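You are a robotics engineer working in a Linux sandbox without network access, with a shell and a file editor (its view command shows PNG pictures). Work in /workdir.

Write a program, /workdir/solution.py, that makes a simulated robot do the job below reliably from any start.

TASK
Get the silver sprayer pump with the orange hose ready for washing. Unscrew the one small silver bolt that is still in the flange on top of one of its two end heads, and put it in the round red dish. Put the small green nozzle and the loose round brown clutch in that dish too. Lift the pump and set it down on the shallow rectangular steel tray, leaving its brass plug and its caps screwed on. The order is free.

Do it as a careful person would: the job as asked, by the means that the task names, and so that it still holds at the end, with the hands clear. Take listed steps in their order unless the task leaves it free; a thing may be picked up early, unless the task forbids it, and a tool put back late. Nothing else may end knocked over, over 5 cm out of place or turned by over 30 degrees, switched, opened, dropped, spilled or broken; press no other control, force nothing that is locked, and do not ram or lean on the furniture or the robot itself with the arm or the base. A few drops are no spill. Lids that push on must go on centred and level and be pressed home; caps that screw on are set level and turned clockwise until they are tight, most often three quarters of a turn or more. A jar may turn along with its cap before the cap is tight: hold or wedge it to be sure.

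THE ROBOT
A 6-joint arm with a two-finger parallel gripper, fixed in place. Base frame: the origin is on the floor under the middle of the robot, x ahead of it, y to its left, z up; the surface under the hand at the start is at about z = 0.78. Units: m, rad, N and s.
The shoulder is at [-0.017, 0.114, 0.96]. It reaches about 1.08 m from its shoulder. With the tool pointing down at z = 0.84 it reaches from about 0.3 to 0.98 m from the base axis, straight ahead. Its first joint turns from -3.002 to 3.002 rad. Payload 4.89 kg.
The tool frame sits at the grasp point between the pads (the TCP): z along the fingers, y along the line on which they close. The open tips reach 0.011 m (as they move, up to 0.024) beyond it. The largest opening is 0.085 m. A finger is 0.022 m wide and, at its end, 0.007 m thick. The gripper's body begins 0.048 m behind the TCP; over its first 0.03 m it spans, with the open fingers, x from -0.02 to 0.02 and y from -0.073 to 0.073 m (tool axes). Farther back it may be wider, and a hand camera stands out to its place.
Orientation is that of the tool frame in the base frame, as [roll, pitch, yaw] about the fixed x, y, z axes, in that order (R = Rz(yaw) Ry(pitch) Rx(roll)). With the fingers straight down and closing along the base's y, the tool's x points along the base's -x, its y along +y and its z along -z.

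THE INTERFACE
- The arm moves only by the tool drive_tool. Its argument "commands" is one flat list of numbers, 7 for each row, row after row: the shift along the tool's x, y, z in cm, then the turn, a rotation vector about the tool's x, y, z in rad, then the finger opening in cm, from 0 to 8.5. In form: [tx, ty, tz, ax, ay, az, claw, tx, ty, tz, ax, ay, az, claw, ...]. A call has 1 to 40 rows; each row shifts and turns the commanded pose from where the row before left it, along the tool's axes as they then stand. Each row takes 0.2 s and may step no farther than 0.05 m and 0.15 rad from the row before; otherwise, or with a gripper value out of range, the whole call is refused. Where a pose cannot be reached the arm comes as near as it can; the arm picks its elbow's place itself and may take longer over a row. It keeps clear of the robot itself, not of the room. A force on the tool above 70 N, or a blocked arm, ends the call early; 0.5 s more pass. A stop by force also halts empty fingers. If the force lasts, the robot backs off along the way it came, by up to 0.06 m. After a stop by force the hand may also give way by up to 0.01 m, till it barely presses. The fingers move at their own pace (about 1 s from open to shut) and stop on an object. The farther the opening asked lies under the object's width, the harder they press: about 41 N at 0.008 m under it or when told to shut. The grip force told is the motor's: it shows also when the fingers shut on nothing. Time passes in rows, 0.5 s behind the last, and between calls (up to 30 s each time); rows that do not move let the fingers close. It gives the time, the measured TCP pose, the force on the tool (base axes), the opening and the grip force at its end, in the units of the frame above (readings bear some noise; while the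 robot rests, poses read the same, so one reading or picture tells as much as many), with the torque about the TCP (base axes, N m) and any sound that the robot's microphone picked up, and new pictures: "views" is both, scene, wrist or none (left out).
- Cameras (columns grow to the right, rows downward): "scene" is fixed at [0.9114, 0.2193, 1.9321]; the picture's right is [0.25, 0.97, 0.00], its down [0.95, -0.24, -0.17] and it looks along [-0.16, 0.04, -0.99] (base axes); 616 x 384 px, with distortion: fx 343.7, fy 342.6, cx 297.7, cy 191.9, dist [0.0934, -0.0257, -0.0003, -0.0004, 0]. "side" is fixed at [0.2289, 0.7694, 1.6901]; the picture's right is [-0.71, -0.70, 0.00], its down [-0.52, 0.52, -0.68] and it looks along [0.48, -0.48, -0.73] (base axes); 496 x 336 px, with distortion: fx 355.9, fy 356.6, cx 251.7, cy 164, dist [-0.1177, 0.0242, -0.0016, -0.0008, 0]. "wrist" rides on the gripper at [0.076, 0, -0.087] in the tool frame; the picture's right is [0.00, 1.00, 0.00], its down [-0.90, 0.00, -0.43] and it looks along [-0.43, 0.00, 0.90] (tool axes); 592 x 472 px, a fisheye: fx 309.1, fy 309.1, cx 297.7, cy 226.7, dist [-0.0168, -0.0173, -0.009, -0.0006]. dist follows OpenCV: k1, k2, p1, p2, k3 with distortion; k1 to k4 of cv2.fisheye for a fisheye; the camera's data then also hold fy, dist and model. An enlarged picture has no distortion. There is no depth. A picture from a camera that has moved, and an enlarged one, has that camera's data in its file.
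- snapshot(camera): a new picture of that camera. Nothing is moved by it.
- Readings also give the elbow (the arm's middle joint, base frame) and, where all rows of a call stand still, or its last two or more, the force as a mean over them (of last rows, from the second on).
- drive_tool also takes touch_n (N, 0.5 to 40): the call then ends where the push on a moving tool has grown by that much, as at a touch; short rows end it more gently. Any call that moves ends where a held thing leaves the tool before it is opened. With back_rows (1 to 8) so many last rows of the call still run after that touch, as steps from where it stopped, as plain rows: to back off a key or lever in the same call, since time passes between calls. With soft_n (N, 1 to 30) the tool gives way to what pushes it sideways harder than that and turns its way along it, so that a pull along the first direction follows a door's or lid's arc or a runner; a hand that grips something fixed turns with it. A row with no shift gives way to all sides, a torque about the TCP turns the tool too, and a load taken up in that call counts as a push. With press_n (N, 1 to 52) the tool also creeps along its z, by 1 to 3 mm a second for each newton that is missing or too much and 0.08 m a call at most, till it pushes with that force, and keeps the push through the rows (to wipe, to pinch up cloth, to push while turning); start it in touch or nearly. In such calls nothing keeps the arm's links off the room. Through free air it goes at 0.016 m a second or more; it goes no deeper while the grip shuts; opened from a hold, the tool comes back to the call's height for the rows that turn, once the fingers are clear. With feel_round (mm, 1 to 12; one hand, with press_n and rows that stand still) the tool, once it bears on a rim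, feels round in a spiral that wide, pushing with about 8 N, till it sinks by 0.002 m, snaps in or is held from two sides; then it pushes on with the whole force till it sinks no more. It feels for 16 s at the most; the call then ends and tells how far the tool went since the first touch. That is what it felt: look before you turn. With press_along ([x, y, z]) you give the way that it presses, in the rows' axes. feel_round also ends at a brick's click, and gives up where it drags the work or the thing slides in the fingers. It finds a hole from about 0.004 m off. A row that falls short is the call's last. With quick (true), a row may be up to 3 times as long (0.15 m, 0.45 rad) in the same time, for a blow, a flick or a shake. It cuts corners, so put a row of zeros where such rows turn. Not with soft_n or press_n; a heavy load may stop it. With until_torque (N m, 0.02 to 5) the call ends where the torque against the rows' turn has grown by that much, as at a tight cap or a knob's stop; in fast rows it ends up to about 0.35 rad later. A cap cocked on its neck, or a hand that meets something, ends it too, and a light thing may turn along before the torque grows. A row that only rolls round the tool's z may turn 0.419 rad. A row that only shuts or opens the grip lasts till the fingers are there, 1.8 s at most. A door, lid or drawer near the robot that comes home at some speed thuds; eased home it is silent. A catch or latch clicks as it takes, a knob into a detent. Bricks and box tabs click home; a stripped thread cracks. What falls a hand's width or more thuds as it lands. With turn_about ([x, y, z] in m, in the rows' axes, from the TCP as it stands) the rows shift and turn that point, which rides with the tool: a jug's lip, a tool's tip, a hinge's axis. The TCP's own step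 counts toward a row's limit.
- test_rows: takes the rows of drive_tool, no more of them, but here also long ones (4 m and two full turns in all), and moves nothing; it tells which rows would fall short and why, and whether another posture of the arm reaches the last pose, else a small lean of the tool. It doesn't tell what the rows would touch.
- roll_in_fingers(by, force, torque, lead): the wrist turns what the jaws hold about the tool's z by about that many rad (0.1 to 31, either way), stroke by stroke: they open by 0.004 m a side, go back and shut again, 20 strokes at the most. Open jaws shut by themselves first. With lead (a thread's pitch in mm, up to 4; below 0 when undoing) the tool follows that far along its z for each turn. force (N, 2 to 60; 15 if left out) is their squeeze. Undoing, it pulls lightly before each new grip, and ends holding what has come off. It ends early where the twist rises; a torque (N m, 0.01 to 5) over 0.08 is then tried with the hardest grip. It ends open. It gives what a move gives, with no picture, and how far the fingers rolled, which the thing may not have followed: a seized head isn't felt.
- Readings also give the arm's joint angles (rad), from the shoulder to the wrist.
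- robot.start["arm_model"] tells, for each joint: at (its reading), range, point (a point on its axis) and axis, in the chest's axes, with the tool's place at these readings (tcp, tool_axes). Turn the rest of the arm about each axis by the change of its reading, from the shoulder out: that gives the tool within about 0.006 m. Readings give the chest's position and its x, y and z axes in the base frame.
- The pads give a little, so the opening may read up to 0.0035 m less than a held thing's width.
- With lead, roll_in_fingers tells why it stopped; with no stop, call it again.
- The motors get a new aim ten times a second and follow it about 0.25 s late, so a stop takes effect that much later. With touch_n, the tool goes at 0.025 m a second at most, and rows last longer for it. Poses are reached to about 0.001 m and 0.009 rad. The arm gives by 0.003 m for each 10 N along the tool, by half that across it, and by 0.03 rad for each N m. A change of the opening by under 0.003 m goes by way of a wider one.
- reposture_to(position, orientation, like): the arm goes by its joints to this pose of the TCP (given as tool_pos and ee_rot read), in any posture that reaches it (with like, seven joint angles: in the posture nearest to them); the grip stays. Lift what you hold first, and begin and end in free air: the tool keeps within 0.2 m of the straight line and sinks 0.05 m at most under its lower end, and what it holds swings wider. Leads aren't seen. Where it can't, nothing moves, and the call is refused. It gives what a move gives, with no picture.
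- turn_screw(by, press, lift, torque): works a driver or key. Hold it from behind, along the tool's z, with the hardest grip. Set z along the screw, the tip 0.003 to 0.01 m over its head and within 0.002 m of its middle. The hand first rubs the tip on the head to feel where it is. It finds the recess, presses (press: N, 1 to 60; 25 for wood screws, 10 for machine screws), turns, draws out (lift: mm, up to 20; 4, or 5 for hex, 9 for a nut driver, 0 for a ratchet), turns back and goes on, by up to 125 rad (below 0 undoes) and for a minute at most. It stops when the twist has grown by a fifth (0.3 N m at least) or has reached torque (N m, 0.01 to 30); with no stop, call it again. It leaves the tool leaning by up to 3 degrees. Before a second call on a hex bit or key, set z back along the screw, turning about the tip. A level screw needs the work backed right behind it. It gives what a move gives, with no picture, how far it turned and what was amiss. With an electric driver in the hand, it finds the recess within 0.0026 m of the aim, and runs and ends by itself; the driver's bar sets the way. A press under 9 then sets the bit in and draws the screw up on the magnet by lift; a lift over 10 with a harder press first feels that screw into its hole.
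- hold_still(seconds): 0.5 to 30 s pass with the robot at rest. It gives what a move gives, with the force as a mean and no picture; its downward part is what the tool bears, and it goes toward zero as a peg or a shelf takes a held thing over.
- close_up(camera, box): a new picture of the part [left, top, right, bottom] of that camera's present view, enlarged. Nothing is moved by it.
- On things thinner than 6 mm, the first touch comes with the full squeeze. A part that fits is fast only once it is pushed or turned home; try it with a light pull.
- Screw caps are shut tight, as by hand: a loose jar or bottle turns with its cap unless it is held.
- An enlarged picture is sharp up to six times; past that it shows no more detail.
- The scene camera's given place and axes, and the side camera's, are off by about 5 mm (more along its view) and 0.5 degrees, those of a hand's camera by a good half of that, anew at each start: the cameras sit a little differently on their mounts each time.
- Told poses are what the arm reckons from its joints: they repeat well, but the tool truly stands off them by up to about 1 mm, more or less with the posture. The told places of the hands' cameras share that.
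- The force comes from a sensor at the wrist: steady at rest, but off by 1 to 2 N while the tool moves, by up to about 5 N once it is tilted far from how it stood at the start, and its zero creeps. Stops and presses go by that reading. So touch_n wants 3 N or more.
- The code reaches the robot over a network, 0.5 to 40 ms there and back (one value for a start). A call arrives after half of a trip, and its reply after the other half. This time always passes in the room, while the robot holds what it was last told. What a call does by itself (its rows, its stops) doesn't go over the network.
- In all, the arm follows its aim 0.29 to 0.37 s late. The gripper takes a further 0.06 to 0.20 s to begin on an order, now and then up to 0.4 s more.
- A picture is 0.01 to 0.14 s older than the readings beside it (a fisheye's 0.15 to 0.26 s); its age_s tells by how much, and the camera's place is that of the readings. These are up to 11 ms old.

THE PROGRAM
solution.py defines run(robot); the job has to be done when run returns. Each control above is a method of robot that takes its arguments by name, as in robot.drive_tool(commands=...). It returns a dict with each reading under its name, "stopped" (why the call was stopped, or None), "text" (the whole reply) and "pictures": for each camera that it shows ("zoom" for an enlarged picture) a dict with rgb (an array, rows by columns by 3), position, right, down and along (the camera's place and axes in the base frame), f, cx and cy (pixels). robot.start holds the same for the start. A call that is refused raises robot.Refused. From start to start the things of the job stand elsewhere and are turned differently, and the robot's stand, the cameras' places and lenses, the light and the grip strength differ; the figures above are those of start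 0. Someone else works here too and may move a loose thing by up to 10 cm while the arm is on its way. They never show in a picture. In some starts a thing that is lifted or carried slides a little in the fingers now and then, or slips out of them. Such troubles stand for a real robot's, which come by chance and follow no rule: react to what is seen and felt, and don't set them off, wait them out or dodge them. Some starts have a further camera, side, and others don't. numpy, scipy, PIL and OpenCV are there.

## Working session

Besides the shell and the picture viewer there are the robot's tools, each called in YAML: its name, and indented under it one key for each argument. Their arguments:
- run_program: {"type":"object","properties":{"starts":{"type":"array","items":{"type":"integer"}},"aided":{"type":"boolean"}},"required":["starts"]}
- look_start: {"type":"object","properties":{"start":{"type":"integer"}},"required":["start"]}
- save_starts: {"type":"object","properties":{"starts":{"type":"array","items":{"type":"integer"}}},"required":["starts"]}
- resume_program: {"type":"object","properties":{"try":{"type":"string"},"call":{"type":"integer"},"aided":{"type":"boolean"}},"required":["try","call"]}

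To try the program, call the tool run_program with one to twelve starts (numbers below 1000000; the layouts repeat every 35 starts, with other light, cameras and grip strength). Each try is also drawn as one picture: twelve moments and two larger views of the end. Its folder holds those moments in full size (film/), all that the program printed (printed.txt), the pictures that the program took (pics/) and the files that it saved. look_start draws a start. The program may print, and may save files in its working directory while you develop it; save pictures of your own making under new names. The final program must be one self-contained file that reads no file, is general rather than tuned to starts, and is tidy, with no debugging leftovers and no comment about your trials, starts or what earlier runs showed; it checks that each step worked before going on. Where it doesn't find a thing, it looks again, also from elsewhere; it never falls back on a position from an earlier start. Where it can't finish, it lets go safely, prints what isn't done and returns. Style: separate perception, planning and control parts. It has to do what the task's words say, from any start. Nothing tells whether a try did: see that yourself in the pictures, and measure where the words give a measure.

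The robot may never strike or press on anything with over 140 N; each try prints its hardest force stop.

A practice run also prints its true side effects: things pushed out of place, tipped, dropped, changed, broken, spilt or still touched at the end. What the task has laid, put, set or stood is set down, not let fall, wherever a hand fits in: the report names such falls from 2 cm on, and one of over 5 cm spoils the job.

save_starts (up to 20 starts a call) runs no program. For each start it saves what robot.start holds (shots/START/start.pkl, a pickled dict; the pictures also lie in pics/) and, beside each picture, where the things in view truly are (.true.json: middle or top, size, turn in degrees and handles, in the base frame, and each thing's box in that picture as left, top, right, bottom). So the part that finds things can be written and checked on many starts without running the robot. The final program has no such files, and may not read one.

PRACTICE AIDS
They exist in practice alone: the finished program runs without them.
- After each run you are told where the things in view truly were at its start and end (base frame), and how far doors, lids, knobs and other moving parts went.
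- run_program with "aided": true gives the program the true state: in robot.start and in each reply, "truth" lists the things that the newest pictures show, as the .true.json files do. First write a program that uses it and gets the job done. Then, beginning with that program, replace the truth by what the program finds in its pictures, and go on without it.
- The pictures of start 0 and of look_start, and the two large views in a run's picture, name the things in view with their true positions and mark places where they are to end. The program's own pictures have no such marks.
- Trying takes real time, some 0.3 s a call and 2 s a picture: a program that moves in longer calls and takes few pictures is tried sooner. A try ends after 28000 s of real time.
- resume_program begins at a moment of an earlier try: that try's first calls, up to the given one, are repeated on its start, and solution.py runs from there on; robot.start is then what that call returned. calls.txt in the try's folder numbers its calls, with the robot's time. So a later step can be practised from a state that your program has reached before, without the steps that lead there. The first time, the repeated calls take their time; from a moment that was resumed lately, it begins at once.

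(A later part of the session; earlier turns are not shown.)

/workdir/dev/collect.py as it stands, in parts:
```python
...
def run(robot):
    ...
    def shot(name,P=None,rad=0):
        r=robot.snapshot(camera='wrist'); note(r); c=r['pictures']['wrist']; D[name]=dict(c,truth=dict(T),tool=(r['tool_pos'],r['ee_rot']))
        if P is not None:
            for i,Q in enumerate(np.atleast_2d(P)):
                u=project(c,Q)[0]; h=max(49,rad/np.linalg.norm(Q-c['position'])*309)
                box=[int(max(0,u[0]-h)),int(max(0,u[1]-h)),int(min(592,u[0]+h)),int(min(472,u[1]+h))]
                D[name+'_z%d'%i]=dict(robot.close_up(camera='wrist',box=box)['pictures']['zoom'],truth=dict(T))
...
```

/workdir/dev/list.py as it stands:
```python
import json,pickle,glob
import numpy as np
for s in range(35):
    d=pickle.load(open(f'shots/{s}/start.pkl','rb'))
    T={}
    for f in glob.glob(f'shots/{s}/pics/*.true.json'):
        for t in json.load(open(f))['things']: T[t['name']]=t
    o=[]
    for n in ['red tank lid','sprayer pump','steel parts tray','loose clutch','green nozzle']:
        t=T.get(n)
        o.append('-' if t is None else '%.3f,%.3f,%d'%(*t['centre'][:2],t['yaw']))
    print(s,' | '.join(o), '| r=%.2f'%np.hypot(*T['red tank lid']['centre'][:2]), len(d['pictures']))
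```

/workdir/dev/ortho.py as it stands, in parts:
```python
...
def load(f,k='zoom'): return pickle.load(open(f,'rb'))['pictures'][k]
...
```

```bash
cd /workdir && sed -i "s/tool=(r\['tool_pos'\],r\['ee_rot'\])/tool=(arm.reading['tool_pos'],arm.reading['ee_rot'])/" dev/collect.py && cat src/p1_geometry.py src/p4_control.py dev/collect.py > solution.py && python dev/list.py && cat shots/0/pics/000_scene.true.json | head -c 1500
```

```text
0 0.989,0.058,54 | 0.770,0.525,-82 | 0.450,0.280,-90 | 0.646,0.370,-90 | - | r=0.99 3
1 1.081,0.044,96 | 0.769,0.475,-82 | 0.450,0.230,-90 | 0.646,0.321,-90 | - | r=1.08 3
2 0.890,0.212,-177 | 0.770,0.475,-82 | 0.450,0.230,-90 | 0.646,0.320,-90 | 0.644,0.360,-158 | r=0.91 3
3 1.048,-0.020,89 | 0.770,0.425,-82 | 0.450,0.180,-90 | 0.646,0.270,-90 | 0.644,0.310,-158 | r=1.05 3
4 0.966,0.105,-95 | 0.770,0.525,-82 | 0.450,0.280,-90 | 0.646,0.370,-90 | 0.644,0.410,-158 | r=0.97 3
5 1.038,0.051,-71 | 0.770,0.525,-82 | 0.450,0.280,-90 | 0.646,0.370,-90 | 0.644,0.410,-158 | r=1.04 3
6 1.029,0.078,-133 | 0.770,0.525,-82 | 0.450,0.280,-90 | 0.646,0.370,-90 | 0.644,0.410,-158 | r=1.03 3
7 0.995,-0.047,3 | 0.770,0.425,-82 | 0.450,0.180,-90 | 0.646,0.270,-90 | 0.644,0.310,-158 | r=1.00 3
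8 0.996,0.015,-64 | 0.770,0.475,-82 | 0.450,0.230,-90 | 0.646,0.320,-90 | 0.644,0.360,-158 | r=1.00 3
9 1.044,0.045,83 | 0.770,0.475,-82 | 0.450,0.230,-90 | 0.646,0.320,-90 | 0.644,0.360,-158 | r=1.04 3
10 0.993,0.024,-35 | 0.769,0.475,-82 | 0.450,0.230,-90 | 0.646,0.321,-90 | 0.644,0.360,-158 | r=0.99 3
11 1.012,0.019,22 | 0.770,0.475,-82 | 0.450,0.230,-90 | 0.646,0.320,-90 | 0.644,0.360,-158 | r=1.01 3
12 0.957,0.030,0 | 0.770,0.475,-82 | 0.450,0.230,-90 | 0.646,0.320,-90 | 0.644,0.360,-158 | r=0.96 3
13 0.993,-0.018,167 | 0.770,0.425,-82 | 0.450,0.180,-90 | 0.646,0.270,-90 | 0.644,0.310,-158 | r=0.99 3
14 1.032,0.045,102 | 0.770,0.475,-82 | 0.450,0.230,-90 | 0.646,0.320,-90 | 0.644,0.360,-158 | r=1.03 3
15 0.999,0.072,130 | 0.770,0.525,-82 | 0.450,0.280,-90 | 0.646,0.370,-90 | 0.644,0.410,-158 | r=1.00 3
16 1.047,0.022,-177 | 0.769,0.475,-82 | 0.450,0.230,-90 | 0.646,0.321,-90 | 0.644,0.360,-158 | r=1.05 3
17 1.062,0.002,117 | 0.770,0.475,-82 | 0.450,0.230,-90 | 0.646,0.320,-90 | 0.644,0.360,-158 | r=1.06 3
18 0.996,-0.015,22 | 0.770,0.425,-82 | 0.450,0.180,-90 | 0.646,0.270,-90 | 0.644,0.310,-158 | r=1.00 3
19 1.018,0.012,-2 | 0.770,0.475,-82 | 0.450,0.230,-90 | 0.646,0.320,-90 | 0.644,0.360,-158 | r=1.02 3
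20 1.049,-0.021,0 | 0.769,0.475,-82 | 0.450,0.230,-90 | 0.646,0.321,-90 | 0.644,0.360,-158 | r=1.05 3
21 1.001,-0.016,4 | 0.769,0.475,-82 | 0.450,0.230,-90 | 0.646,0.321,-90 | 0.644,0.360,-158 | r=1.00 3
22 1.047,0.022,-121 | 0.770,0.475,-82 | 0.450,0.230,-90 | 0.646,0.320,-90 | 0.644,0.360,-158 | r=1.05 3
23 0.965,0.075,-92 | 0.769,0.525,-82 | 0.450,0.280,-90 | 0.646,0.371,-90 | 0.644,0.410,-158 | r=0.97 3
24 1.038,0.021,-33 | 0.769,0.475,-82 | 0.450,0.230,-90 | 0.646,0.321,-90 | 0.644,0.360,-158 | r=1.04 3
25 0.996,-0.032,123 | 0.770,0.425,-82 | 0.450,0.180,-90 | 0.646,0.270,-90 | 0.644,0.310,-158 | r=1.00 3
26 0.981,0.020,-65 | 0.770,0.475,-82 | 0.450,0.230,-90 | 0.646,0.320,-90 | 0.644,0.360,-158 | r=0.98 3
27 0.999,0.022,47 | 0.770,0.475,-82 | 0.450,0.230,-90 | 0.646,0.320,-90 | 0.644,0.360,-158 | r=1.00 3
28 0.856,0.164,1 | 0.770,0.425,-82 | 0.450,0.180,-90 | 0.646,0.270,-90 | 0.644,0.310,-158 | r=0.87 3
29 0.992,0.002,-105 | 0.770,0.475,-82 | 0.450,0.230,-90 | 0.646,0.320,-90 | 0.644,0.360,-158 | r=0.99 3
30 1.028,0.061,-154 | 0.770,0.525,-82 | 0.450,0.280,-90 | 0.646,0.370,-90 | - | r=1.03 3
31 1.004,0.019,143 | 0.770,0.475,-82 | 0.450,0.230,-90 | 0.646,0.320,-90 | 0.644,0.360,-158 | r=1.00 3
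32 0.886,0.172,-178 | 0.770,0.425,-82 | 0.450,0.180,-90 | 0.646,0.270,-90 | 0.644,0.310,-158 | r=0.90 3
33 1.041,0.023,133 | 0.769,0.475,-82 | 0.450,0.230,-90 | 0.646,0.321,-90 | 0.644,0.360,-158 | r=1.04 3
34 1.022,0.027,-63 | 0.770,0.475,-82 | 0.450,0.230,-90 | 0.646,0.320,-90 | 0.644,0.360,-158 | r=1.02 3
{"time_s": 0.0, "things": [{"name": "red tank lid", "centre": [0.989, 0.058, 0.794], "size": [0.16, 0.158, 0.028], "yaw": 54.0, "tilt": 0, "foot_top_z": [0.78, 0.808], "box": [229, 265, 281, 319]}, {"name": "sprayer pump", "centre": [0.77, 0.525, 0.825], "size": [0.294, 0.178, 0.09], "yaw": -82.0, "tilt": 0, "foot_top_z": [0.78, 0.87], "handles": [[0.813, 0.473, 0.825], [0.797, 0.588, 0.825]], "box": [340, 154, 430, 223]}, {"name": "steel parts tray", "centre": [0.45, 0.28, 0.791], "size": [0.19, 0.136, 0.022], "yaw": -90.0, "tilt": 0, "foot_top_z": [0.78, 0.802], "box": [252, 94, 314, 145]}, {"name": "loose clutch", "centre": [0.646, 0.37, 0.785], "size": [0.051, 0.048, 0.011], "yaw": -90.0, "tilt": 0, "foot_top_z": [0.78, 0.791], "box": [315, 160, 331, 174]}, {"name": "short T-spanner", "centre": [0.544, 0.56, 0.786], "size": [0.153, 0.124, 0.017], "yaw": 18.0, "tilt": 2, "foot_top_z": [0.775, 0.797], "box": [341, 100, 383, 145]}, {"name": "clutch drum", "centre": [0.693, 0.514, 0.825], "handles": [[0.679, 0.512, 0.825]], "moves": "turns", "axis": [-0.99, -0.14, 0.0], "pivot": [0.688, 0.514, 0.825], "now": 0.0, "shut_open": [0.0, 360.0]}, {"name": "clutch rotor", "centre": [0.425, 0.725, 0.84], "moves": "turns", "axis": [0.0, 0.0, -1.0], "pivot": [0.425, 0.725, 0.79], "now": -0.0, "shut_open": [0.0, 360.0], "box": [408, 58, 424, 72]}, {"name": "stripped engine", "centre": [0.451, 0.747, 0.844], "size": [0.214, 0.219, 0.128], "yaw": -90.0, "tilt": 0, "foot_top_z": [0.78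, 0.9
```

run_program:
  starts: [0]
  aided: true

```text
start 0: the program ran to its end; ended at 44 s after 40 calls; force stops 0; side effects: none; picture: runs/023_start0/film.png
truly, at the start (base frame, m): red tank lid middle [0.989, 0.058, 0.794], turned 54.0 degrees; sprayer pump middle [0.77, 0.525, 0.825], turned -82.0 degrees; steel parts tray middle [0.45, 0.28, 0.791], turned -90.0 degrees; loose clutch middle [0.646, 0.37, 0.785], turned -90.0 degrees; short T-spanner middle [0.544, 0.56, 0.786], turned 18.0 degrees; clutch drum middle [0.693, 0.514, 0.825], turned to 0.0 degrees (shut 0.0, open 360.0); clutch rotor middle [0.425, 0.725, 0.84], turned to -0.0 degrees (shut 0.0, open 360.0); stripped engine middle [0.451, 0.747, 0.844], turned -90.0 degrees
truly, at the end (base frame, m): green nozzle middle [0.644, 0.41, 0.784], turned -158.0 degrees; red tank lid middle [0.989, 0.058, 0.794], turned 54.0 degrees; sprayer pump middle [0.77, 0.525, 0.825], turned -82.0 degrees; steel parts tray middle [0.45, 0.28, 0.791], turned -90.0 degrees; loose clutch middle [0.646, 0.37, 0.785], turned -90.0 degrees; drain plug middle [0.822, 0.532, 0.865], turned -82.0 degrees; oil cap middle [0.856, 0.537, 0.829], turned -82.0 degrees; grease cup middle [0.749, 0.617, 0.833], turned 98.0 degrees; clutch drum middle [0.693, 0.514, 0.825], turned to 0.0 degrees (shut 0.0, open 360.0); grease cup middle [0.775, 0.431, 0.833], turned 98.0 degrees; chain sprocket middle [0.81, 0.568, 0.782], turned -90.0 degrees; head bolt middle [0.843, 0.413, 0.853], turned -82.0 degrees; air filter cover middle [0.811, 0.628, 0.791], turned -100.0 degrees; valve cover middle [0.693, 0.643, 0.787], turned -70.0 degrees; 10 mm spanner middle [0.729, 0.382, 0.783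], turned -92.0 degrees; clutch rotor middle [0.661, 0.685, 0.846], turned to 0.0 degrees (shut 0.0, open 360.0)
truly, parts that move: clutch drum turns from 0 (shut) to 360 (open) degrees: 0 at the start, 0 to 0 on the way, 0 at the end; clutch rotor turns from 0 (shut) to 360 (open) degrees: -0 at the start, -0 to -0 on the way, 0 at the end; primer bulb slides from 0 (shut) to 6 (open) mm: -0 at the start, -0 to -0 on the way, -0 at the end
```

View /workdir/start0/pics/000_scene.png

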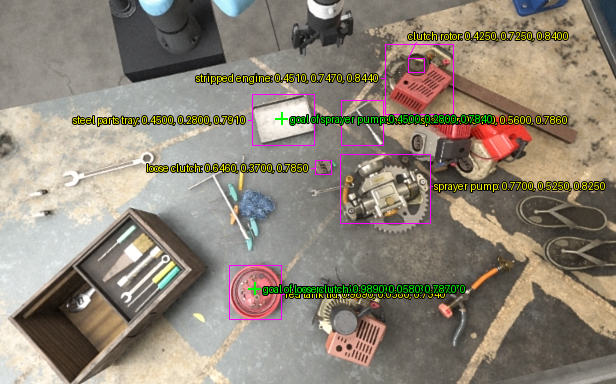

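run_program:
  starts: [1,2,9,14,17,20,28]
  aided: true

```text
start 1: the program ran to its end; ended at 42 s after 40 calls; force stops 0; side effects: none; picture: runs/024_start1/film.png
truly, at the start (base frame, m): red tank lid middle [1.081, 0.044, 0.794], turned 96.0 degrees; sprayer pump middle [0.769, 0.475, 0.825], turned -82.0 degrees; steel parts tray middle [0.45, 0.23, 0.791], turned -90.0 degrees; loose clutch middle [0.646, 0.321, 0.785], turned -90.0 degrees; clutch rotor middle [0.425, 0.675, 0.84], turned to -0.0 degrees (shut 0.0, open 360.0); primer bulb middle [0.395, 0.738, 0.873], slid to -0.0 (shut 0.0, open 0.006); stripped engine middle [0.451, 0.697, 0.844], turned -90.0 degrees; choke lever middle [0.437, 0.771, 0.893], turned to 0.0 degrees (shut 0.0, open 60.0); short T-spanner middle [0.544, 0.51, 0.786], turned 18.0 degrees
truly, at the end (base frame, m): green nozzle middle [0.644, 0.36, 0.784], turned -158.0 degrees; red tank lid middle [1.081, 0.044, 0.794], turned 96.0 degrees; sprayer pump middle [0.769, 0.475, 0.825], turned -82.0 degrees; steel parts tray middle [0.45, 0.23, 0.791], turned -90.0 degrees; loose clutch middle [0.646, 0.321, 0.785], turned -90.0 degrees; drain plug middle [0.822, 0.483, 0.865], turned -82.0 degrees; oil cap middle [0.856, 0.487, 0.829], turned -82.0 degrees; grease cup middle [0.749, 0.567, 0.833], turned 98.0 degrees; grease cup middle [0.775, 0.381, 0.833], turned 98.0 degrees; clutch drum middle [0.693, 0.464, 0.825], turned to 0.0 degrees (shut 0.0, open 360.0); chain sprocket middle [0.81, 0.519, 0.782], turned -90.0 degrees; head bolt middle [0.843, 0.363, 0.853], turned -82.0 degrees; air filter cover middle [0.81, 0.578, 0.791], turned -100.0 degrees; valve cover middle [0.692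, 0.594, 0.787], turned -70.0 degrees; 10 mm spanner middle [0.729, 0.333, 0.783], turned -92.0 degrees; clutch rotor middle [0.661, 0.635, 0.846], turned to 0.0 degrees (shut 0.0, open 360.0)
truly, parts that move: clutch rotor turns from 0 (shut) to 360 (open) degrees: -0 at the start, -0 to -0 on the way, 0 at the end; primer bulb slides from 0 (shut) to 6 (open) mm: -0 at the start, -0 to -0 on the way, -0 at the end; choke lever turns from 0 (shut) to 60 (open) degrees: 0 at the start, 0 to 0 on the way, 0 at the end; clutch drum turns from 0 (shut) to 360 (open) degrees: 0 at the start, 0 to 0 on the way, 0 at the end; starter handle slides from 0 (shut) to 450 (open) mm: -0 at the start, -0 to -0 on the way, -0 at the end

start 2: the program ran to its end; ended at 42 s after 40 calls; force stops 0; side effects: none; picture: runs/024_start2/film.png
truly, at the start (base frame, m): green nozzle middle [0.644, 0.36, 0.784], turned -158.0 degrees; red tank lid middle [0.89, 0.212, 0.794], turned -177.0 degrees; sprayer pump middle [0.77, 0.475, 0.825], turned -82.0 degrees; steel parts tray middle [0.45, 0.23, 0.791], turned -90.0 degrees; loose clutch middle [0.646, 0.32, 0.785], turned -90.0 degrees; small screwdriver middle [0.595, 0.049, 0.786], turned 162.0 degrees; blue rag middle [0.72, 0.067, 0.793]; 4.5 mm T-handle hex key middle [0.666, -0.032, 0.785], turned -80.0 degrees; long T-spanner middle [0.702, -0.014, 0.796], turned 16.0 degrees; 3 mm T-handle hex key middle [0.714, -0.048, 0.787], turned -117.0 degrees; 10 mm spanner middle [0.729, 0.332, 0.783], turned -92.0 degrees; 4 mm T-handle hex key middle [0.794, -0.009, 0.785], turned -86.0 degrees; steel pin middle [0.8, 0.034, 0.789], turned -172.0 degrees; grease cup middle [0.775, 0.381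, 0.833], turned 98.0 degrees; 3 mm T-handle hex key middle [0.822, -0.03, 0.787], turned -98.0 degrees; long socket screw middle [0.859, 0.192, 0.788], turned 105.0 degrees
truly, at the end (base frame, m): green nozzle middle [0.644, 0.36, 0.784], turned -158.0 degrees; red tank lid middle [0.89, 0.212, 0.794], turned -177.0 degrees; sprayer pump middle [0.77, 0.475, 0.825], turned -82.0 degrees; steel parts tray middle [0.45, 0.23, 0.791], turned -90.0 degrees; loose clutch middle [0.646, 0.32, 0.785], turned -90.0 degrees; drain plug middle [0.822, 0.482, 0.865], turned -82.0 degrees; oil cap middle [0.856, 0.487, 0.829], turned -82.0 degrees; grease cup middle [0.749, 0.567, 0.833], turned 98.0 degrees; clutch drum middle [0.693, 0.464, 0.825], turned to 0.0 degrees (shut 0.0, open 360.0); grease cup middle [0.775, 0.381, 0.833], turned 98.0 degrees; chain sprocket middle [0.81, 0.518, 0.782], turned -90.0 degrees; head bolt middle [0.843, 0.363, 0.853], turned -82.0 degrees; air filter cover middle [0.811, 0.578, 0.791], turned -100.0 degrees; valve cover middle [0.693, 0.593, 0.787], turned -70.0 degrees; 10 mm spanner middle [0.729, 0.332, 0.783], turned -92.0 degrees; clutch rotor middle [0.661, 0.635, 0.846], turned to 0.0 degrees (shut 0.0, open 360.0)
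truly, parts that move: clutch drum turns from 0 (shut) to 360 (open) degrees: 0 at the start, 0 to 0 on the way, 0 at the end; clutch rotor turns from 0 (shut) to 360 (open) degrees: 0 at the start, 0 to 0 on the way, 0 at the end

start 9: the program ran to its end; ended at 42 s after 40 calls; force stops 0; side effects: none; picture: runs/024_start9/film.png
truly, at the start (base frame, m): green nozzle middle [0.644, 0.36, 0.784], turned -158.0 degrees; red tank lid middle [1.044, 0.045, 0.794], turned 83.0 degrees; sprayer pump middle [0.77, 0.475, 0.825], turned -82.0 degrees; steel parts tray middle [0.45, 0.23, 0.791], turned -90.0 degrees; loose clutch middle [0.646, 0.32, 0.785], turned -90.0 degrees; small screwdriver middle [0.595, 0.049, 0.786], turned 162.0 degrees; blue rag middle [0.72, 0.067, 0.793]; 4.5 mm T-handle hex key middle [0.666, -0.032, 0.785], turned -80.0 degrees; long T-spanner middle [0.702, -0.014, 0.796], turned 16.0 degrees; 10 mm spanner middle [0.729, 0.332, 0.783], turned -92.0 degrees; 3 mm T-handle hex key middle [0.714, -0.048, 0.787], turned -117.0 degrees; grease cup middle [0.775, 0.381, 0.833], turned 98.0 degrees; 4 mm T-handle hex key middle [0.794, -0.009, 0.785], turned -86.0 degrees; steel pin middle [0.8, 0.034, 0.789], turned -172.0 degrees; clutch drum middle [0.693, 0.464, 0.825], turned to 0.0 degrees (shut 0.0, open 360.0); 3 mm T-handle hex key middle [0.822, -0.03, 0.787], turned -98.0 degrees
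truly, at the end (base frame, m): green nozzle middle [0.644, 0.36, 0.784], turned -158.0 degrees; red tank lid middle [1.044, 0.045, 0.794], turned 83.0 degrees; sprayer pump middle [0.77, 0.475, 0.825], turned -82.0 degrees; steel parts tray middle [0.45, 0.23, 0.791], turned -90.0 degrees; loose clutch middle [0.646, 0.32, 0.785], turned -90.0 degrees; drain plug middle [0.822, 0.482, 0.865], turned -82.0 degrees; oil cap middle [0.856, 0.487, 0.829], turned -82.0 degrees; grease cup middle [0.749, 0.567, 0.833], turned 98.0 degrees; clutch drum middle [0.693, 0.464, 0.825], turned to 0.0 degrees (shut 0.0, open 360.0); grease cup middle [0.775, 0.381, 0.833], turned 98.0 degrees; chain sprocket middle [0.81, 0.518, 0.782], turned -90.0 degrees; head bolt middle [0.843, 0.363, 0.853], turned -82.0 degrees; air filter cover middle [0.811, 0.578, 0.791], turned -100.0 degrees; valve cover middle [0.693, 0.593, 0.787], turned -70.0 degrees; 10 mm spanner middle [0.729, 0.332, 0.783], turned -92.0 degrees; clutch rotor middle [0.661, 0.635, 0.846], turned to 0.0 degrees (shut 0.0, open 360.0)
truly, parts that move: clutch drum turns from 0 (shut) to 360 (open) degrees: 0 at the start, 0 to 0 on the way, 0 at the end; clutch rotor turns from 0 (shut) to 360 (open) degrees: 0 at the start, 0 to 0 on the way, 0 at the end; primer bulb slides from 0 (shut) to 6 (open) mm: -0 at the start, -0 to -0 on the way, -0 at the end

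start 14: the program ran to its end; ended at 43 s after 40 calls; force stops 0; side effects: none; picture: runs/024_start14/film.png
truly, at the start (base frame, m): green nozzle middle [0.644, 0.36, 0.784], turned -158.0 degrees; red tank lid middle [1.032, 0.045, 0.794], turned 102.0 degrees; sprayer pump middle [0.77, 0.475, 0.825], turned -82.0 degrees; steel parts tray middle [0.45, 0.23, 0.791], turned -90.0 degrees; loose clutch middle [0.646, 0.32, 0.785], turned -90.0 degrees; clutch rotor middle [0.425, 0.675, 0.84], turned to -0.0 degrees (shut 0.0, open 360.0); primer bulb middle [0.395, 0.737, 0.873], slid to -0.0 (shut 0.0, open 0.006); stripped engine middle [0.451, 0.697, 0.844], turned -90.0 degrees; choke lever middle [0.437, 0.771, 0.893], turned to 0.0 degrees (shut 0.0, open 60.0); short T-spanner middle [0.544, 0.51, 0.786], turned 18.0 degrees
truly, at the end (base frame, m): green nozzle middle [0.644, 0.36, 0.784], turned -158.0 degrees; red tank lid middle [1.032, 0.045, 0.794], turned 102.0 degrees; sprayer pump middle [0.77, 0.475, 0.825], turned -82.0 degrees; steel parts tray middle [0.45, 0.23, 0.791], turned -90.0 degrees; loose clutch middle [0.646, 0.32, 0.785], turned -90.0 degrees; drain plug middle [0.822, 0.482, 0.865], turned -82.0 degrees; oil cap middle [0.856, 0.487, 0.829], turned -82.0 degrees; grease cup middle [0.749, 0.567, 0.833], turned 98.0 degrees; clutch drum middle [0.693, 0.464, 0.825], turned to 0.0 degrees (shut 0.0, open 360.0); grease cup middle [0.775, 0.381, 0.833], turned 98.0 degrees; chain sprocket middle [0.81, 0.518, 0.782], turned -90.0 degrees; head bolt middle [0.843, 0.363, 0.853], turned -82.0 degrees; air filter cover middle [0.811, 0.578, 0.791], turned -100.0 degrees; valve cover middle [0.693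, 0.593, 0.787], turned -70.0 degrees; 10 mm spanner middle [0.729, 0.332, 0.783], turned -92.0 degrees; clutch rotor middle [0.661, 0.635, 0.846], turned to 0.0 degrees (shut 0.0, open 360.0)
truly, parts that move: clutch rotor turns from 0 (shut) to 360 (open) degrees: -0 at the start, -0 to -0 on the way, 0 at the end; primer bulb slides from 0 (shut) to 6 (open) mm: -0 at the start, -0 to -0 on the way, -0 at the end; choke lever turns from 0 (shut) to 60 (open) degrees: 0 at the start, 0 to 0 on the way, 0 at the end; clutch drum turns from 0 (shut) to 360 (open) degrees: 0 at the start, 0 to 0 on the way, 0 at the end

start 17: the program ran to its end; ended at 43 s after 40 calls; force stops 0; side effects: none; picture: runs/024_start17/film.png
truly, at the start (base frame, m): green nozzle middle [0.644, 0.36, 0.784], turned -158.0 degrees; red tank lid middle [1.062, 0.002, 0.794], turned 117.0 degrees; sprayer pump middle [0.77, 0.475, 0.825], turned -82.0 degrees; steel parts tray middle [0.45, 0.23, 0.791], turned -90.0 degrees; loose clutch middle [0.646, 0.32, 0.785], turned -90.0 degrees; clutch drum middle [0.693, 0.464, 0.825], turned to 0.0 degrees (shut 0.0, open 360.0); short T-spanner middle [0.544, 0.51, 0.786], turned 18.0 degrees; grease cup middle [0.775, 0.381, 0.833], turned 98.0 degrees; 10 mm spanner middle [0.729, 0.332, 0.783], turned -92.0 degrees; clutch rotor middle [0.661, 0.635, 0.846], turned to 0.0 degrees (shut 0.0, open 360.0); drain plug middle [0.822, 0.482, 0.865], turned -82.0 degrees; grease cup middle [0.749, 0.567, 0.833], turned 98.0 degrees; head bolt middle [0.843, 0.363, 0.853], turned -82.0 degrees; stripped engine middle [0.451, 0.697, 0.844], turned -90.0 degrees; clutch rotor middle [0.425, 0.675, 0.84],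 turned to -0.0 degrees (shut 0.0, open 360.0); valve cover middle [0.693, 0.593, 0.787], turned -70.0 degrees
truly, at the end (base frame, m): green nozzle middle [0.644, 0.36, 0.784], turned -158.0 degrees; red tank lid middle [1.062, 0.002, 0.794], turned 117.0 degrees; sprayer pump middle [0.77, 0.475, 0.825], turned -82.0 degrees; steel parts tray middle [0.45, 0.23, 0.791], turned -90.0 degrees; loose clutch middle [0.646, 0.32, 0.785], turned -90.0 degrees; drain plug middle [0.822, 0.482, 0.865], turned -82.0 degrees; oil cap middle [0.856, 0.487, 0.829], turned -82.0 degrees; grease cup middle [0.749, 0.567, 0.833], turned 98.0 degrees; clutch drum middle [0.693, 0.464, 0.825], turned to 0.0 degrees (shut 0.0, open 360.0); grease cup middle [0.775, 0.381, 0.833], turned 98.0 degrees; chain sprocket middle [0.81, 0.518, 0.782], turned -90.0 degrees; head bolt middle [0.843, 0.363, 0.853], turned -82.0 degrees; air filter cover middle [0.811, 0.578, 0.791], turned -100.0 degrees; valve cover middle [0.693, 0.593, 0.787], turned -70.0 degrees; 10 mm spanner middle [0.729, 0.332, 0.783], turned -92.0 degrees; clutch rotor middle [0.661, 0.635, 0.846], turned to 0.0 degrees (shut 0.0, open 360.0)
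truly, parts that move: clutch drum turns from 0 (shut) to 360 (open) degrees: 0 at the start, 0 to 0 on the way, 0 at the end; clutch rotor turns from 0 (shut) to 360 (open) degrees: 0 at the start, 0 to 0 on the way, 0 at the end; clutch rotor turns from 0 (shut) to 360 (open) degrees: -0 at the start, -0 to -0 on the way, -0 at the end; clutch rotor turns from 0 (shut) to 360 (open) degrees: 0 at the start, 0 to 0 on the way, 0 at the end; starter handle slides from 0 (shut) to 450 (open) mm: -0 at the start, -0 to -0 on the way, -0 at the end; primer bulb slides from 0 (shut) to 6 (open) mm: -0 at the start, -0 to -0 on the way, -0 at the end

start 20: the program ran to its end; ended at 44 s after 40 calls; force stops 0; side effects: none; picture: runs/024_start20/film.png
truly, at the start (base frame, m): green nozzle middle [0.644, 0.36, 0.784], turned -158.0 degrees; red tank lid middle [1.049, -0.021, 0.794], turned 0.0 degrees; sprayer pump middle [0.769, 0.475, 0.825], turned -82.0 degrees; steel parts tray middle [0.45, 0.23, 0.791], turned -90.0 degrees; loose clutch middle [0.646, 0.321, 0.785], turned -90.0 degrees; green screwdriver middle [0.755, -0.314, 0.941], turned -58.0 degrees; cleaning brush middle [0.806, -0.294, 0.94], turned 122.0 degrees; 19 mm plug spanner middle [0.834, -0.258, 0.945], turned -59.0 degrees; tool tray middle [0.831, -0.285, 0.942], turned -58.0 degrees; yellow screwdriver middle [0.888, -0.24, 0.943], turned -59.0 degrees; long T-spanner middle [0.702, -0.014, 0.796], turned 16.0 degrees; 24 mm spanner middle [0.48, -0.372, 0.787], turned -88.0 degrees; 12 mm spanner middle [0.868, -0.252, 0.938], turned -58.0 degrees; teal screwdriver middle [0.906, -0.227, 0.943], turned -57.0 degrees; 4.5 mm T-handle hex key middle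 [0.666, -0.032, 0.785], turned -80.0 degrees; small screwdriver middle [0.595, 0.049, 0.786], turned 162.0 degrees
truly, at the end (base frame, m): green nozzle middle [0.644, 0.36, 0.784], turned -158.0 degrees; red tank lid middle [1.049, -0.021, 0.794], turned 0.0 degrees; sprayer pump middle [0.769, 0.475, 0.825], turned -82.0 degrees; steel parts tray middle [0.45, 0.23, 0.791], turned -90.0 degrees; loose clutch middle [0.646, 0.321, 0.785], turned -90.0 degrees; drain plug middle [0.822, 0.483, 0.865], turned -82.0 degrees; oil cap middle [0.856, 0.487, 0.829], turned -82.0 degrees; grease cup middle [0.749, 0.567, 0.833], turned 98.0 degrees; clutch drum middle [0.693, 0.464, 0.825], turned to 0.0 degrees (shut 0.0, open 360.0); grease cup middle [0.775, 0.381, 0.833], turned 98.0 degrees; chain sprocket middle [0.81, 0.519, 0.782], turned -90.0 degrees; head bolt middle [0.843, 0.363, 0.853], turned -82.0 degrees; air filter cover middle [0.81, 0.578, 0.791], turned -100.0 degrees; valve cover middle [0.692, 0.594, 0.787], turned -70.0 degrees; 10 mm spanner middle [0.729, 0.333, 0.783], turned -92.0 degrees; clutch rotor middle [0.661, 0.635, 0.846], turned to 0.0 degrees (shut 0.0, open 360.0)
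truly, parts that move: clutch drum turns from 0 (shut) to 360 (open) degrees: 0 at the start, 0 to 0 on the way, 0 at the end; clutch rotor turns from 0 (shut) to 360 (open) degrees: 0 at the start, 0 to 0 on the way, 0 at the end; starter handle slides from 0 (shut) to 450 (open) mm: -0 at the start, -0 to -0 on the way, -0 at the end; primer bulb slides from 0 (shut) to 6 (open) mm: -0 at the start, -0 to -0 on the way, -0 at the end

start 28: the program ran to its end; ended at 41 s after 40 calls; force stops 0; side effects: none; picture: runs/024_start28/film.png
truly, at the start (base frame, m): green nozzle middle [0.644, 0.31, 0.784], turned -158.0 degrees; red tank lid middle [0.856, 0.164, 0.794], turned 1.0 degrees; sprayer pump middle [0.77, 0.425, 0.825], turned -82.0 degrees; steel parts tray middle [0.45, 0.18, 0.791], turned -90.0 degrees; loose clutch middle [0.646, 0.27, 0.785], turned -90.0 degrees; small screwdriver middle [0.595, -0.001, 0.786], turned 162.0 degrees; blue rag middle [0.72, 0.017, 0.793]; 4.5 mm T-handle hex key middle [0.666, -0.082, 0.785], turned -80.0 degrees; long T-spanner middle [0.702, -0.064, 0.796], turned 16.0 degrees; 3 mm T-handle hex key middle [0.714, -0.098, 0.787], turned -117.0 degrees; 10 mm spanner middle [0.729, 0.282, 0.783], turned -92.0 degrees; stubby screw middle [0.808, 0.167, 0.789], turned -149.0 degrees; head bolt middle [0.817, 0.146, 0.789], turned -16.0 degrees; 4 mm T-handle hex key middle [0.794, -0.059, 0.785], turned -86.0 degrees; grease cup middle [0.775, 0.331, 0.833], turned 98.0 degrees; steel pin middle [0.8, -0.016, 0.789], turned -172.0 degrees
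truly, at the end (base frame, m): green nozzle middle [0.644, 0.31, 0.784], turned -158.0 degrees; red tank lid middle [0.856, 0.164, 0.794], turned 1.0 degrees; sprayer pump middle [0.77, 0.425, 0.825], turned -82.0 degrees; steel parts tray middle [0.45, 0.18, 0.791], turned -90.0 degrees; loose clutch middle [0.646, 0.27, 0.785], turned -90.0 degrees; drain plug middle [0.822, 0.432, 0.865], turned -82.0 degrees; oil cap middle [0.856, 0.437, 0.829], turned -82.0 degrees; grease cup middle [0.749, 0.517, 0.833], turned 98.0 degrees; clutch drum middle [0.693, 0.414, 0.825], turned to 0.0 degrees (shut 0.0, open 360.0); grease cup middle [0.775, 0.331, 0.833], turned 98.0 degrees; chain sprocket middle [0.81, 0.468, 0.782], turned -90.0 degrees; head bolt middle [0.843, 0.313, 0.853], turned -82.0 degrees; air filter cover middle [0.811, 0.528, 0.791], turned -100.0 degrees; valve cover middle [0.693, 0.543, 0.787], turned -70.0 degrees; 10 mm spanner middle [0.729, 0.282, 0.783], turned -92.0 degrees; clutch rotor middle [0.661, 0.585, 0.846], turned to 0.0 degrees (shut 0.0, open 360.0)
truly, parts that move: clutch drum turns from 0 (shut) to 360 (open) degrees: 0 at the start, 0 to 0 on the way, 0 at the end; clutch rotor turns from 0 (shut) to 360 (open) degrees: 0 at the start, 0 to 0 on the way, 0 at the end
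```

```bash
cd /workdir && cat > dev/dump.py <<'E'
import pickle,sys,cv2,numpy as np,glob
def tile(ims,cols,w):
    o=[]
    for n,im in ims:
        s=w/im.shape[1]; im=cv2.resize(im,None,fx=s,fy=s,interpolation=cv2.INTER_CUBIC if s>1 else cv2.INTER_AREA)
        cv2.putText(im,n,(3,14),0,0.45,(0,255,255),1); o.append(im)
    H=max(i.shape[0] for i in o); o=[cv2.copyMakeBorder(i,0,H-i.shape[0],0,w-i.shape[1],0) for i in o]
    while len(o)%cols:o.append(np.zeros_like(o[0]))
    return np.vstack([np.hstack(o[i:i+cols]) for i in range(0,len(o),cols)])
def data():
    return {int(f.split('start')[1].split('/')[0]):pickle.load(open(f,'rb')) for f in sorted(glob.glob('runs/02[34]_*/data.pkl'))}
E
python - <<'E'
exec(open('/workdir/dev/dump.py').read())
D=data()
print(list(D),{k:v['rgb'].shape for k,v in D[0].items()})
d=D[1]
cv2.imwrite('v/a.png',tile([(k,d[k]['rgb'][...,::-1].copy()) for k in ['survey0','survey1','dish','clutch','tray','spanner','pump','bolt0','hover']],3,560))
E
```

```text
[0, 1, 14, 17, 2, 20, 28, 9] {'survey0': (472, 592, 3), 'survey1': (472, 592, 3), 'dish': (472, 592, 3), 'dish_z0': (592, 592, 3), 'clutch': (472, 592, 3), 'clutch_z0': (592, 592, 3), 'tray': (472, 592, 3), 'spanner': (472, 592, 3), 'spanner_z0': (592, 592, 3), 'pump': (472, 592, 3), 'pump_z0': (592, 592, 3), 'pump_z1': (592, 592, 3), 'pump_z2': (592, 592, 3), 'bolt0': (472, 592, 3), 'bolt0_z0': (592, 592, 3), 'bolt1': (472, 592, 3), 'bolt1_z0': (592, 592, 3), 'bolt2': (472, 592, 3), 'bolt2_z0': (592, 592, 3), 'bolt3': (472, 592, 3), 'bolt3_z0': (592, 592, 3), 'bolt4': (472, 592, 3), 'bolt4_z0': (592, 592, 3), 'bolt5': (472, 592, 3), 'bolt5_z0': (592, 592, 3), 'hover': (472, 592, 3)}
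```

View /workdir/v/a.png

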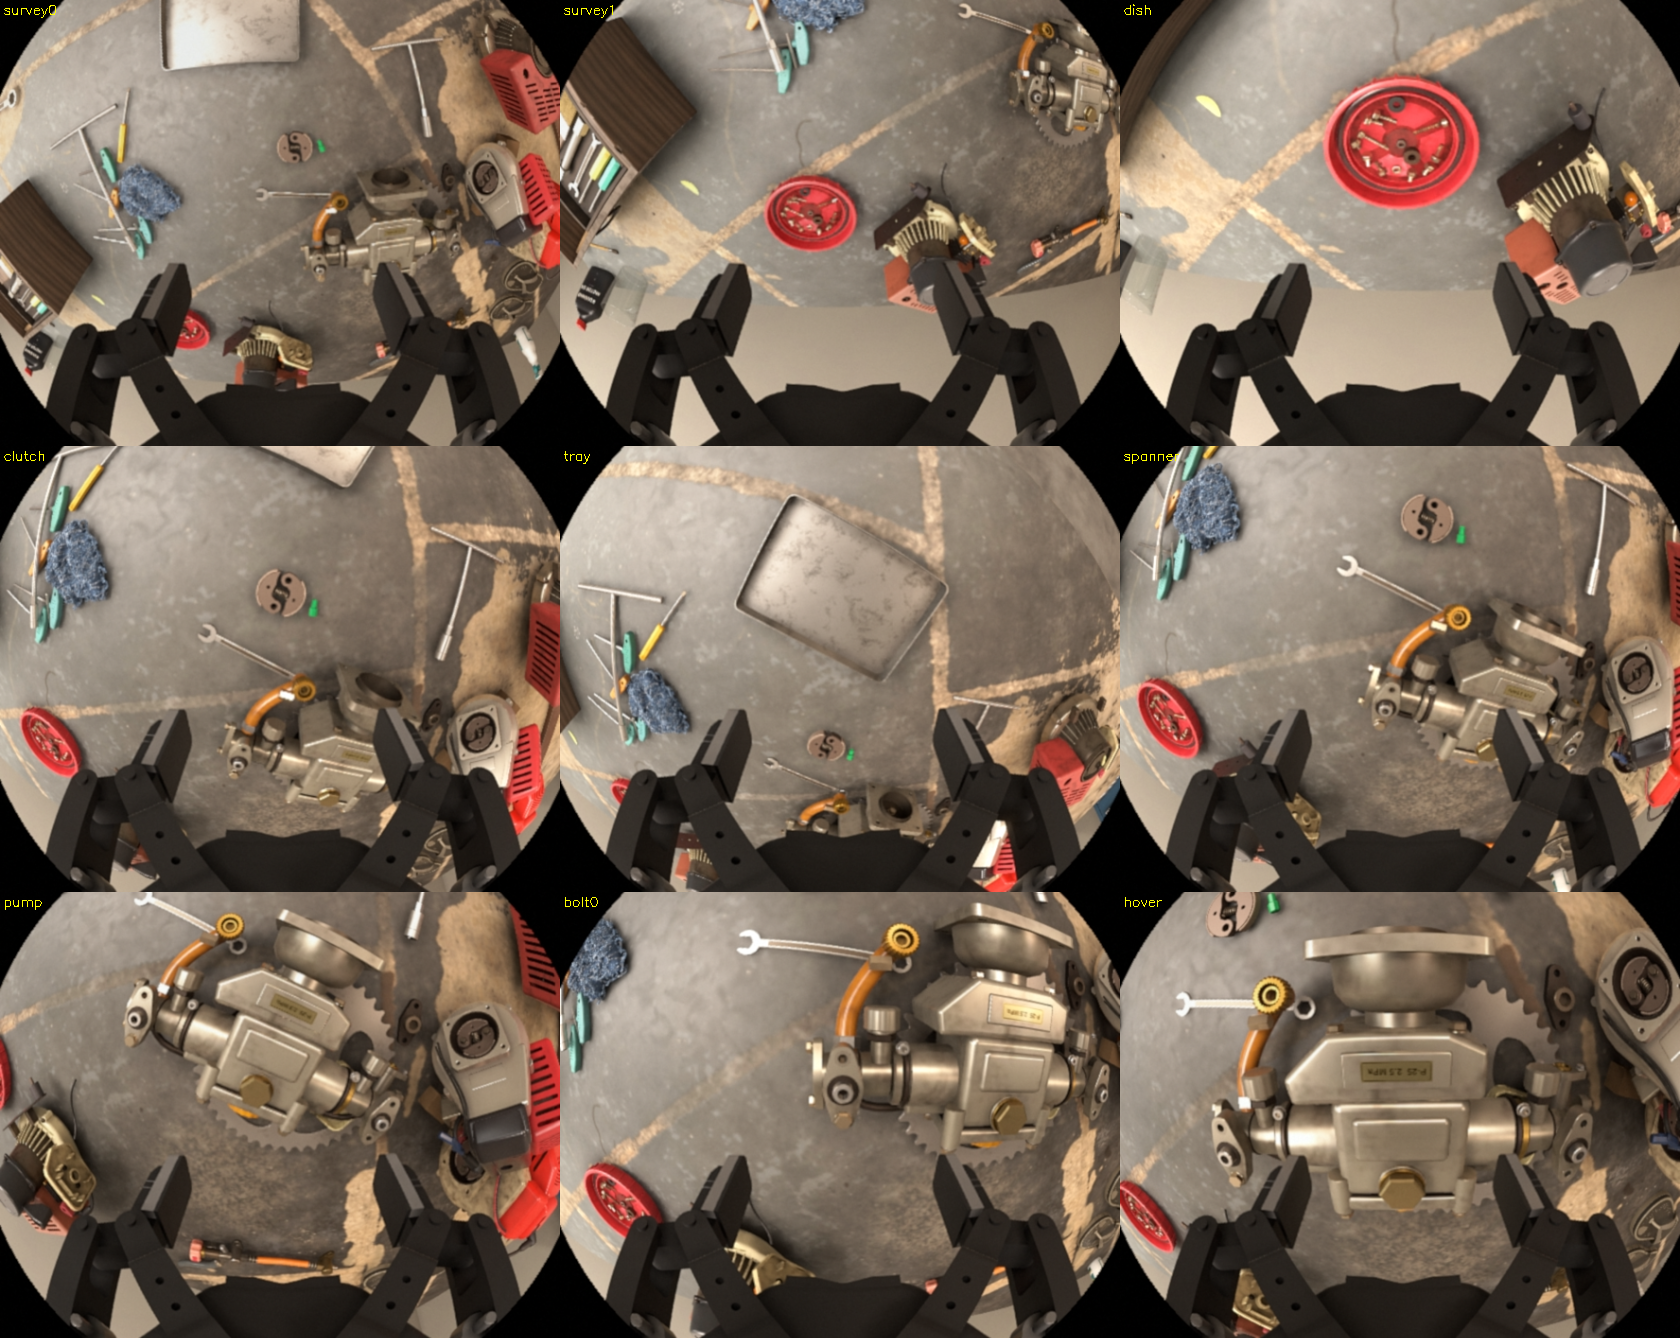

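```bash
cd /workdir && python - <<'E'
exec(open('/workdir/dev/dump.py').read())
D=data()
cv2.imwrite('v/a.png',tile([(f'{s} {k}',D[s][k]['rgb'][...,::-1].copy()) for s in (0,2,14,28) for k in ['bolt0_z0','bolt1_z0','bolt2_z0','bolt3_z0','bolt4_z0','bolt5_z0']],6,290))
cv2.imwrite('v/b.png',tile([(f'{s} {k}',D[s][k]['rgb'][...,::-1].copy()) for k in ['dish_z0','clutch_z0'] for s in D ],4,400))
E
```

```text
(no output)
```

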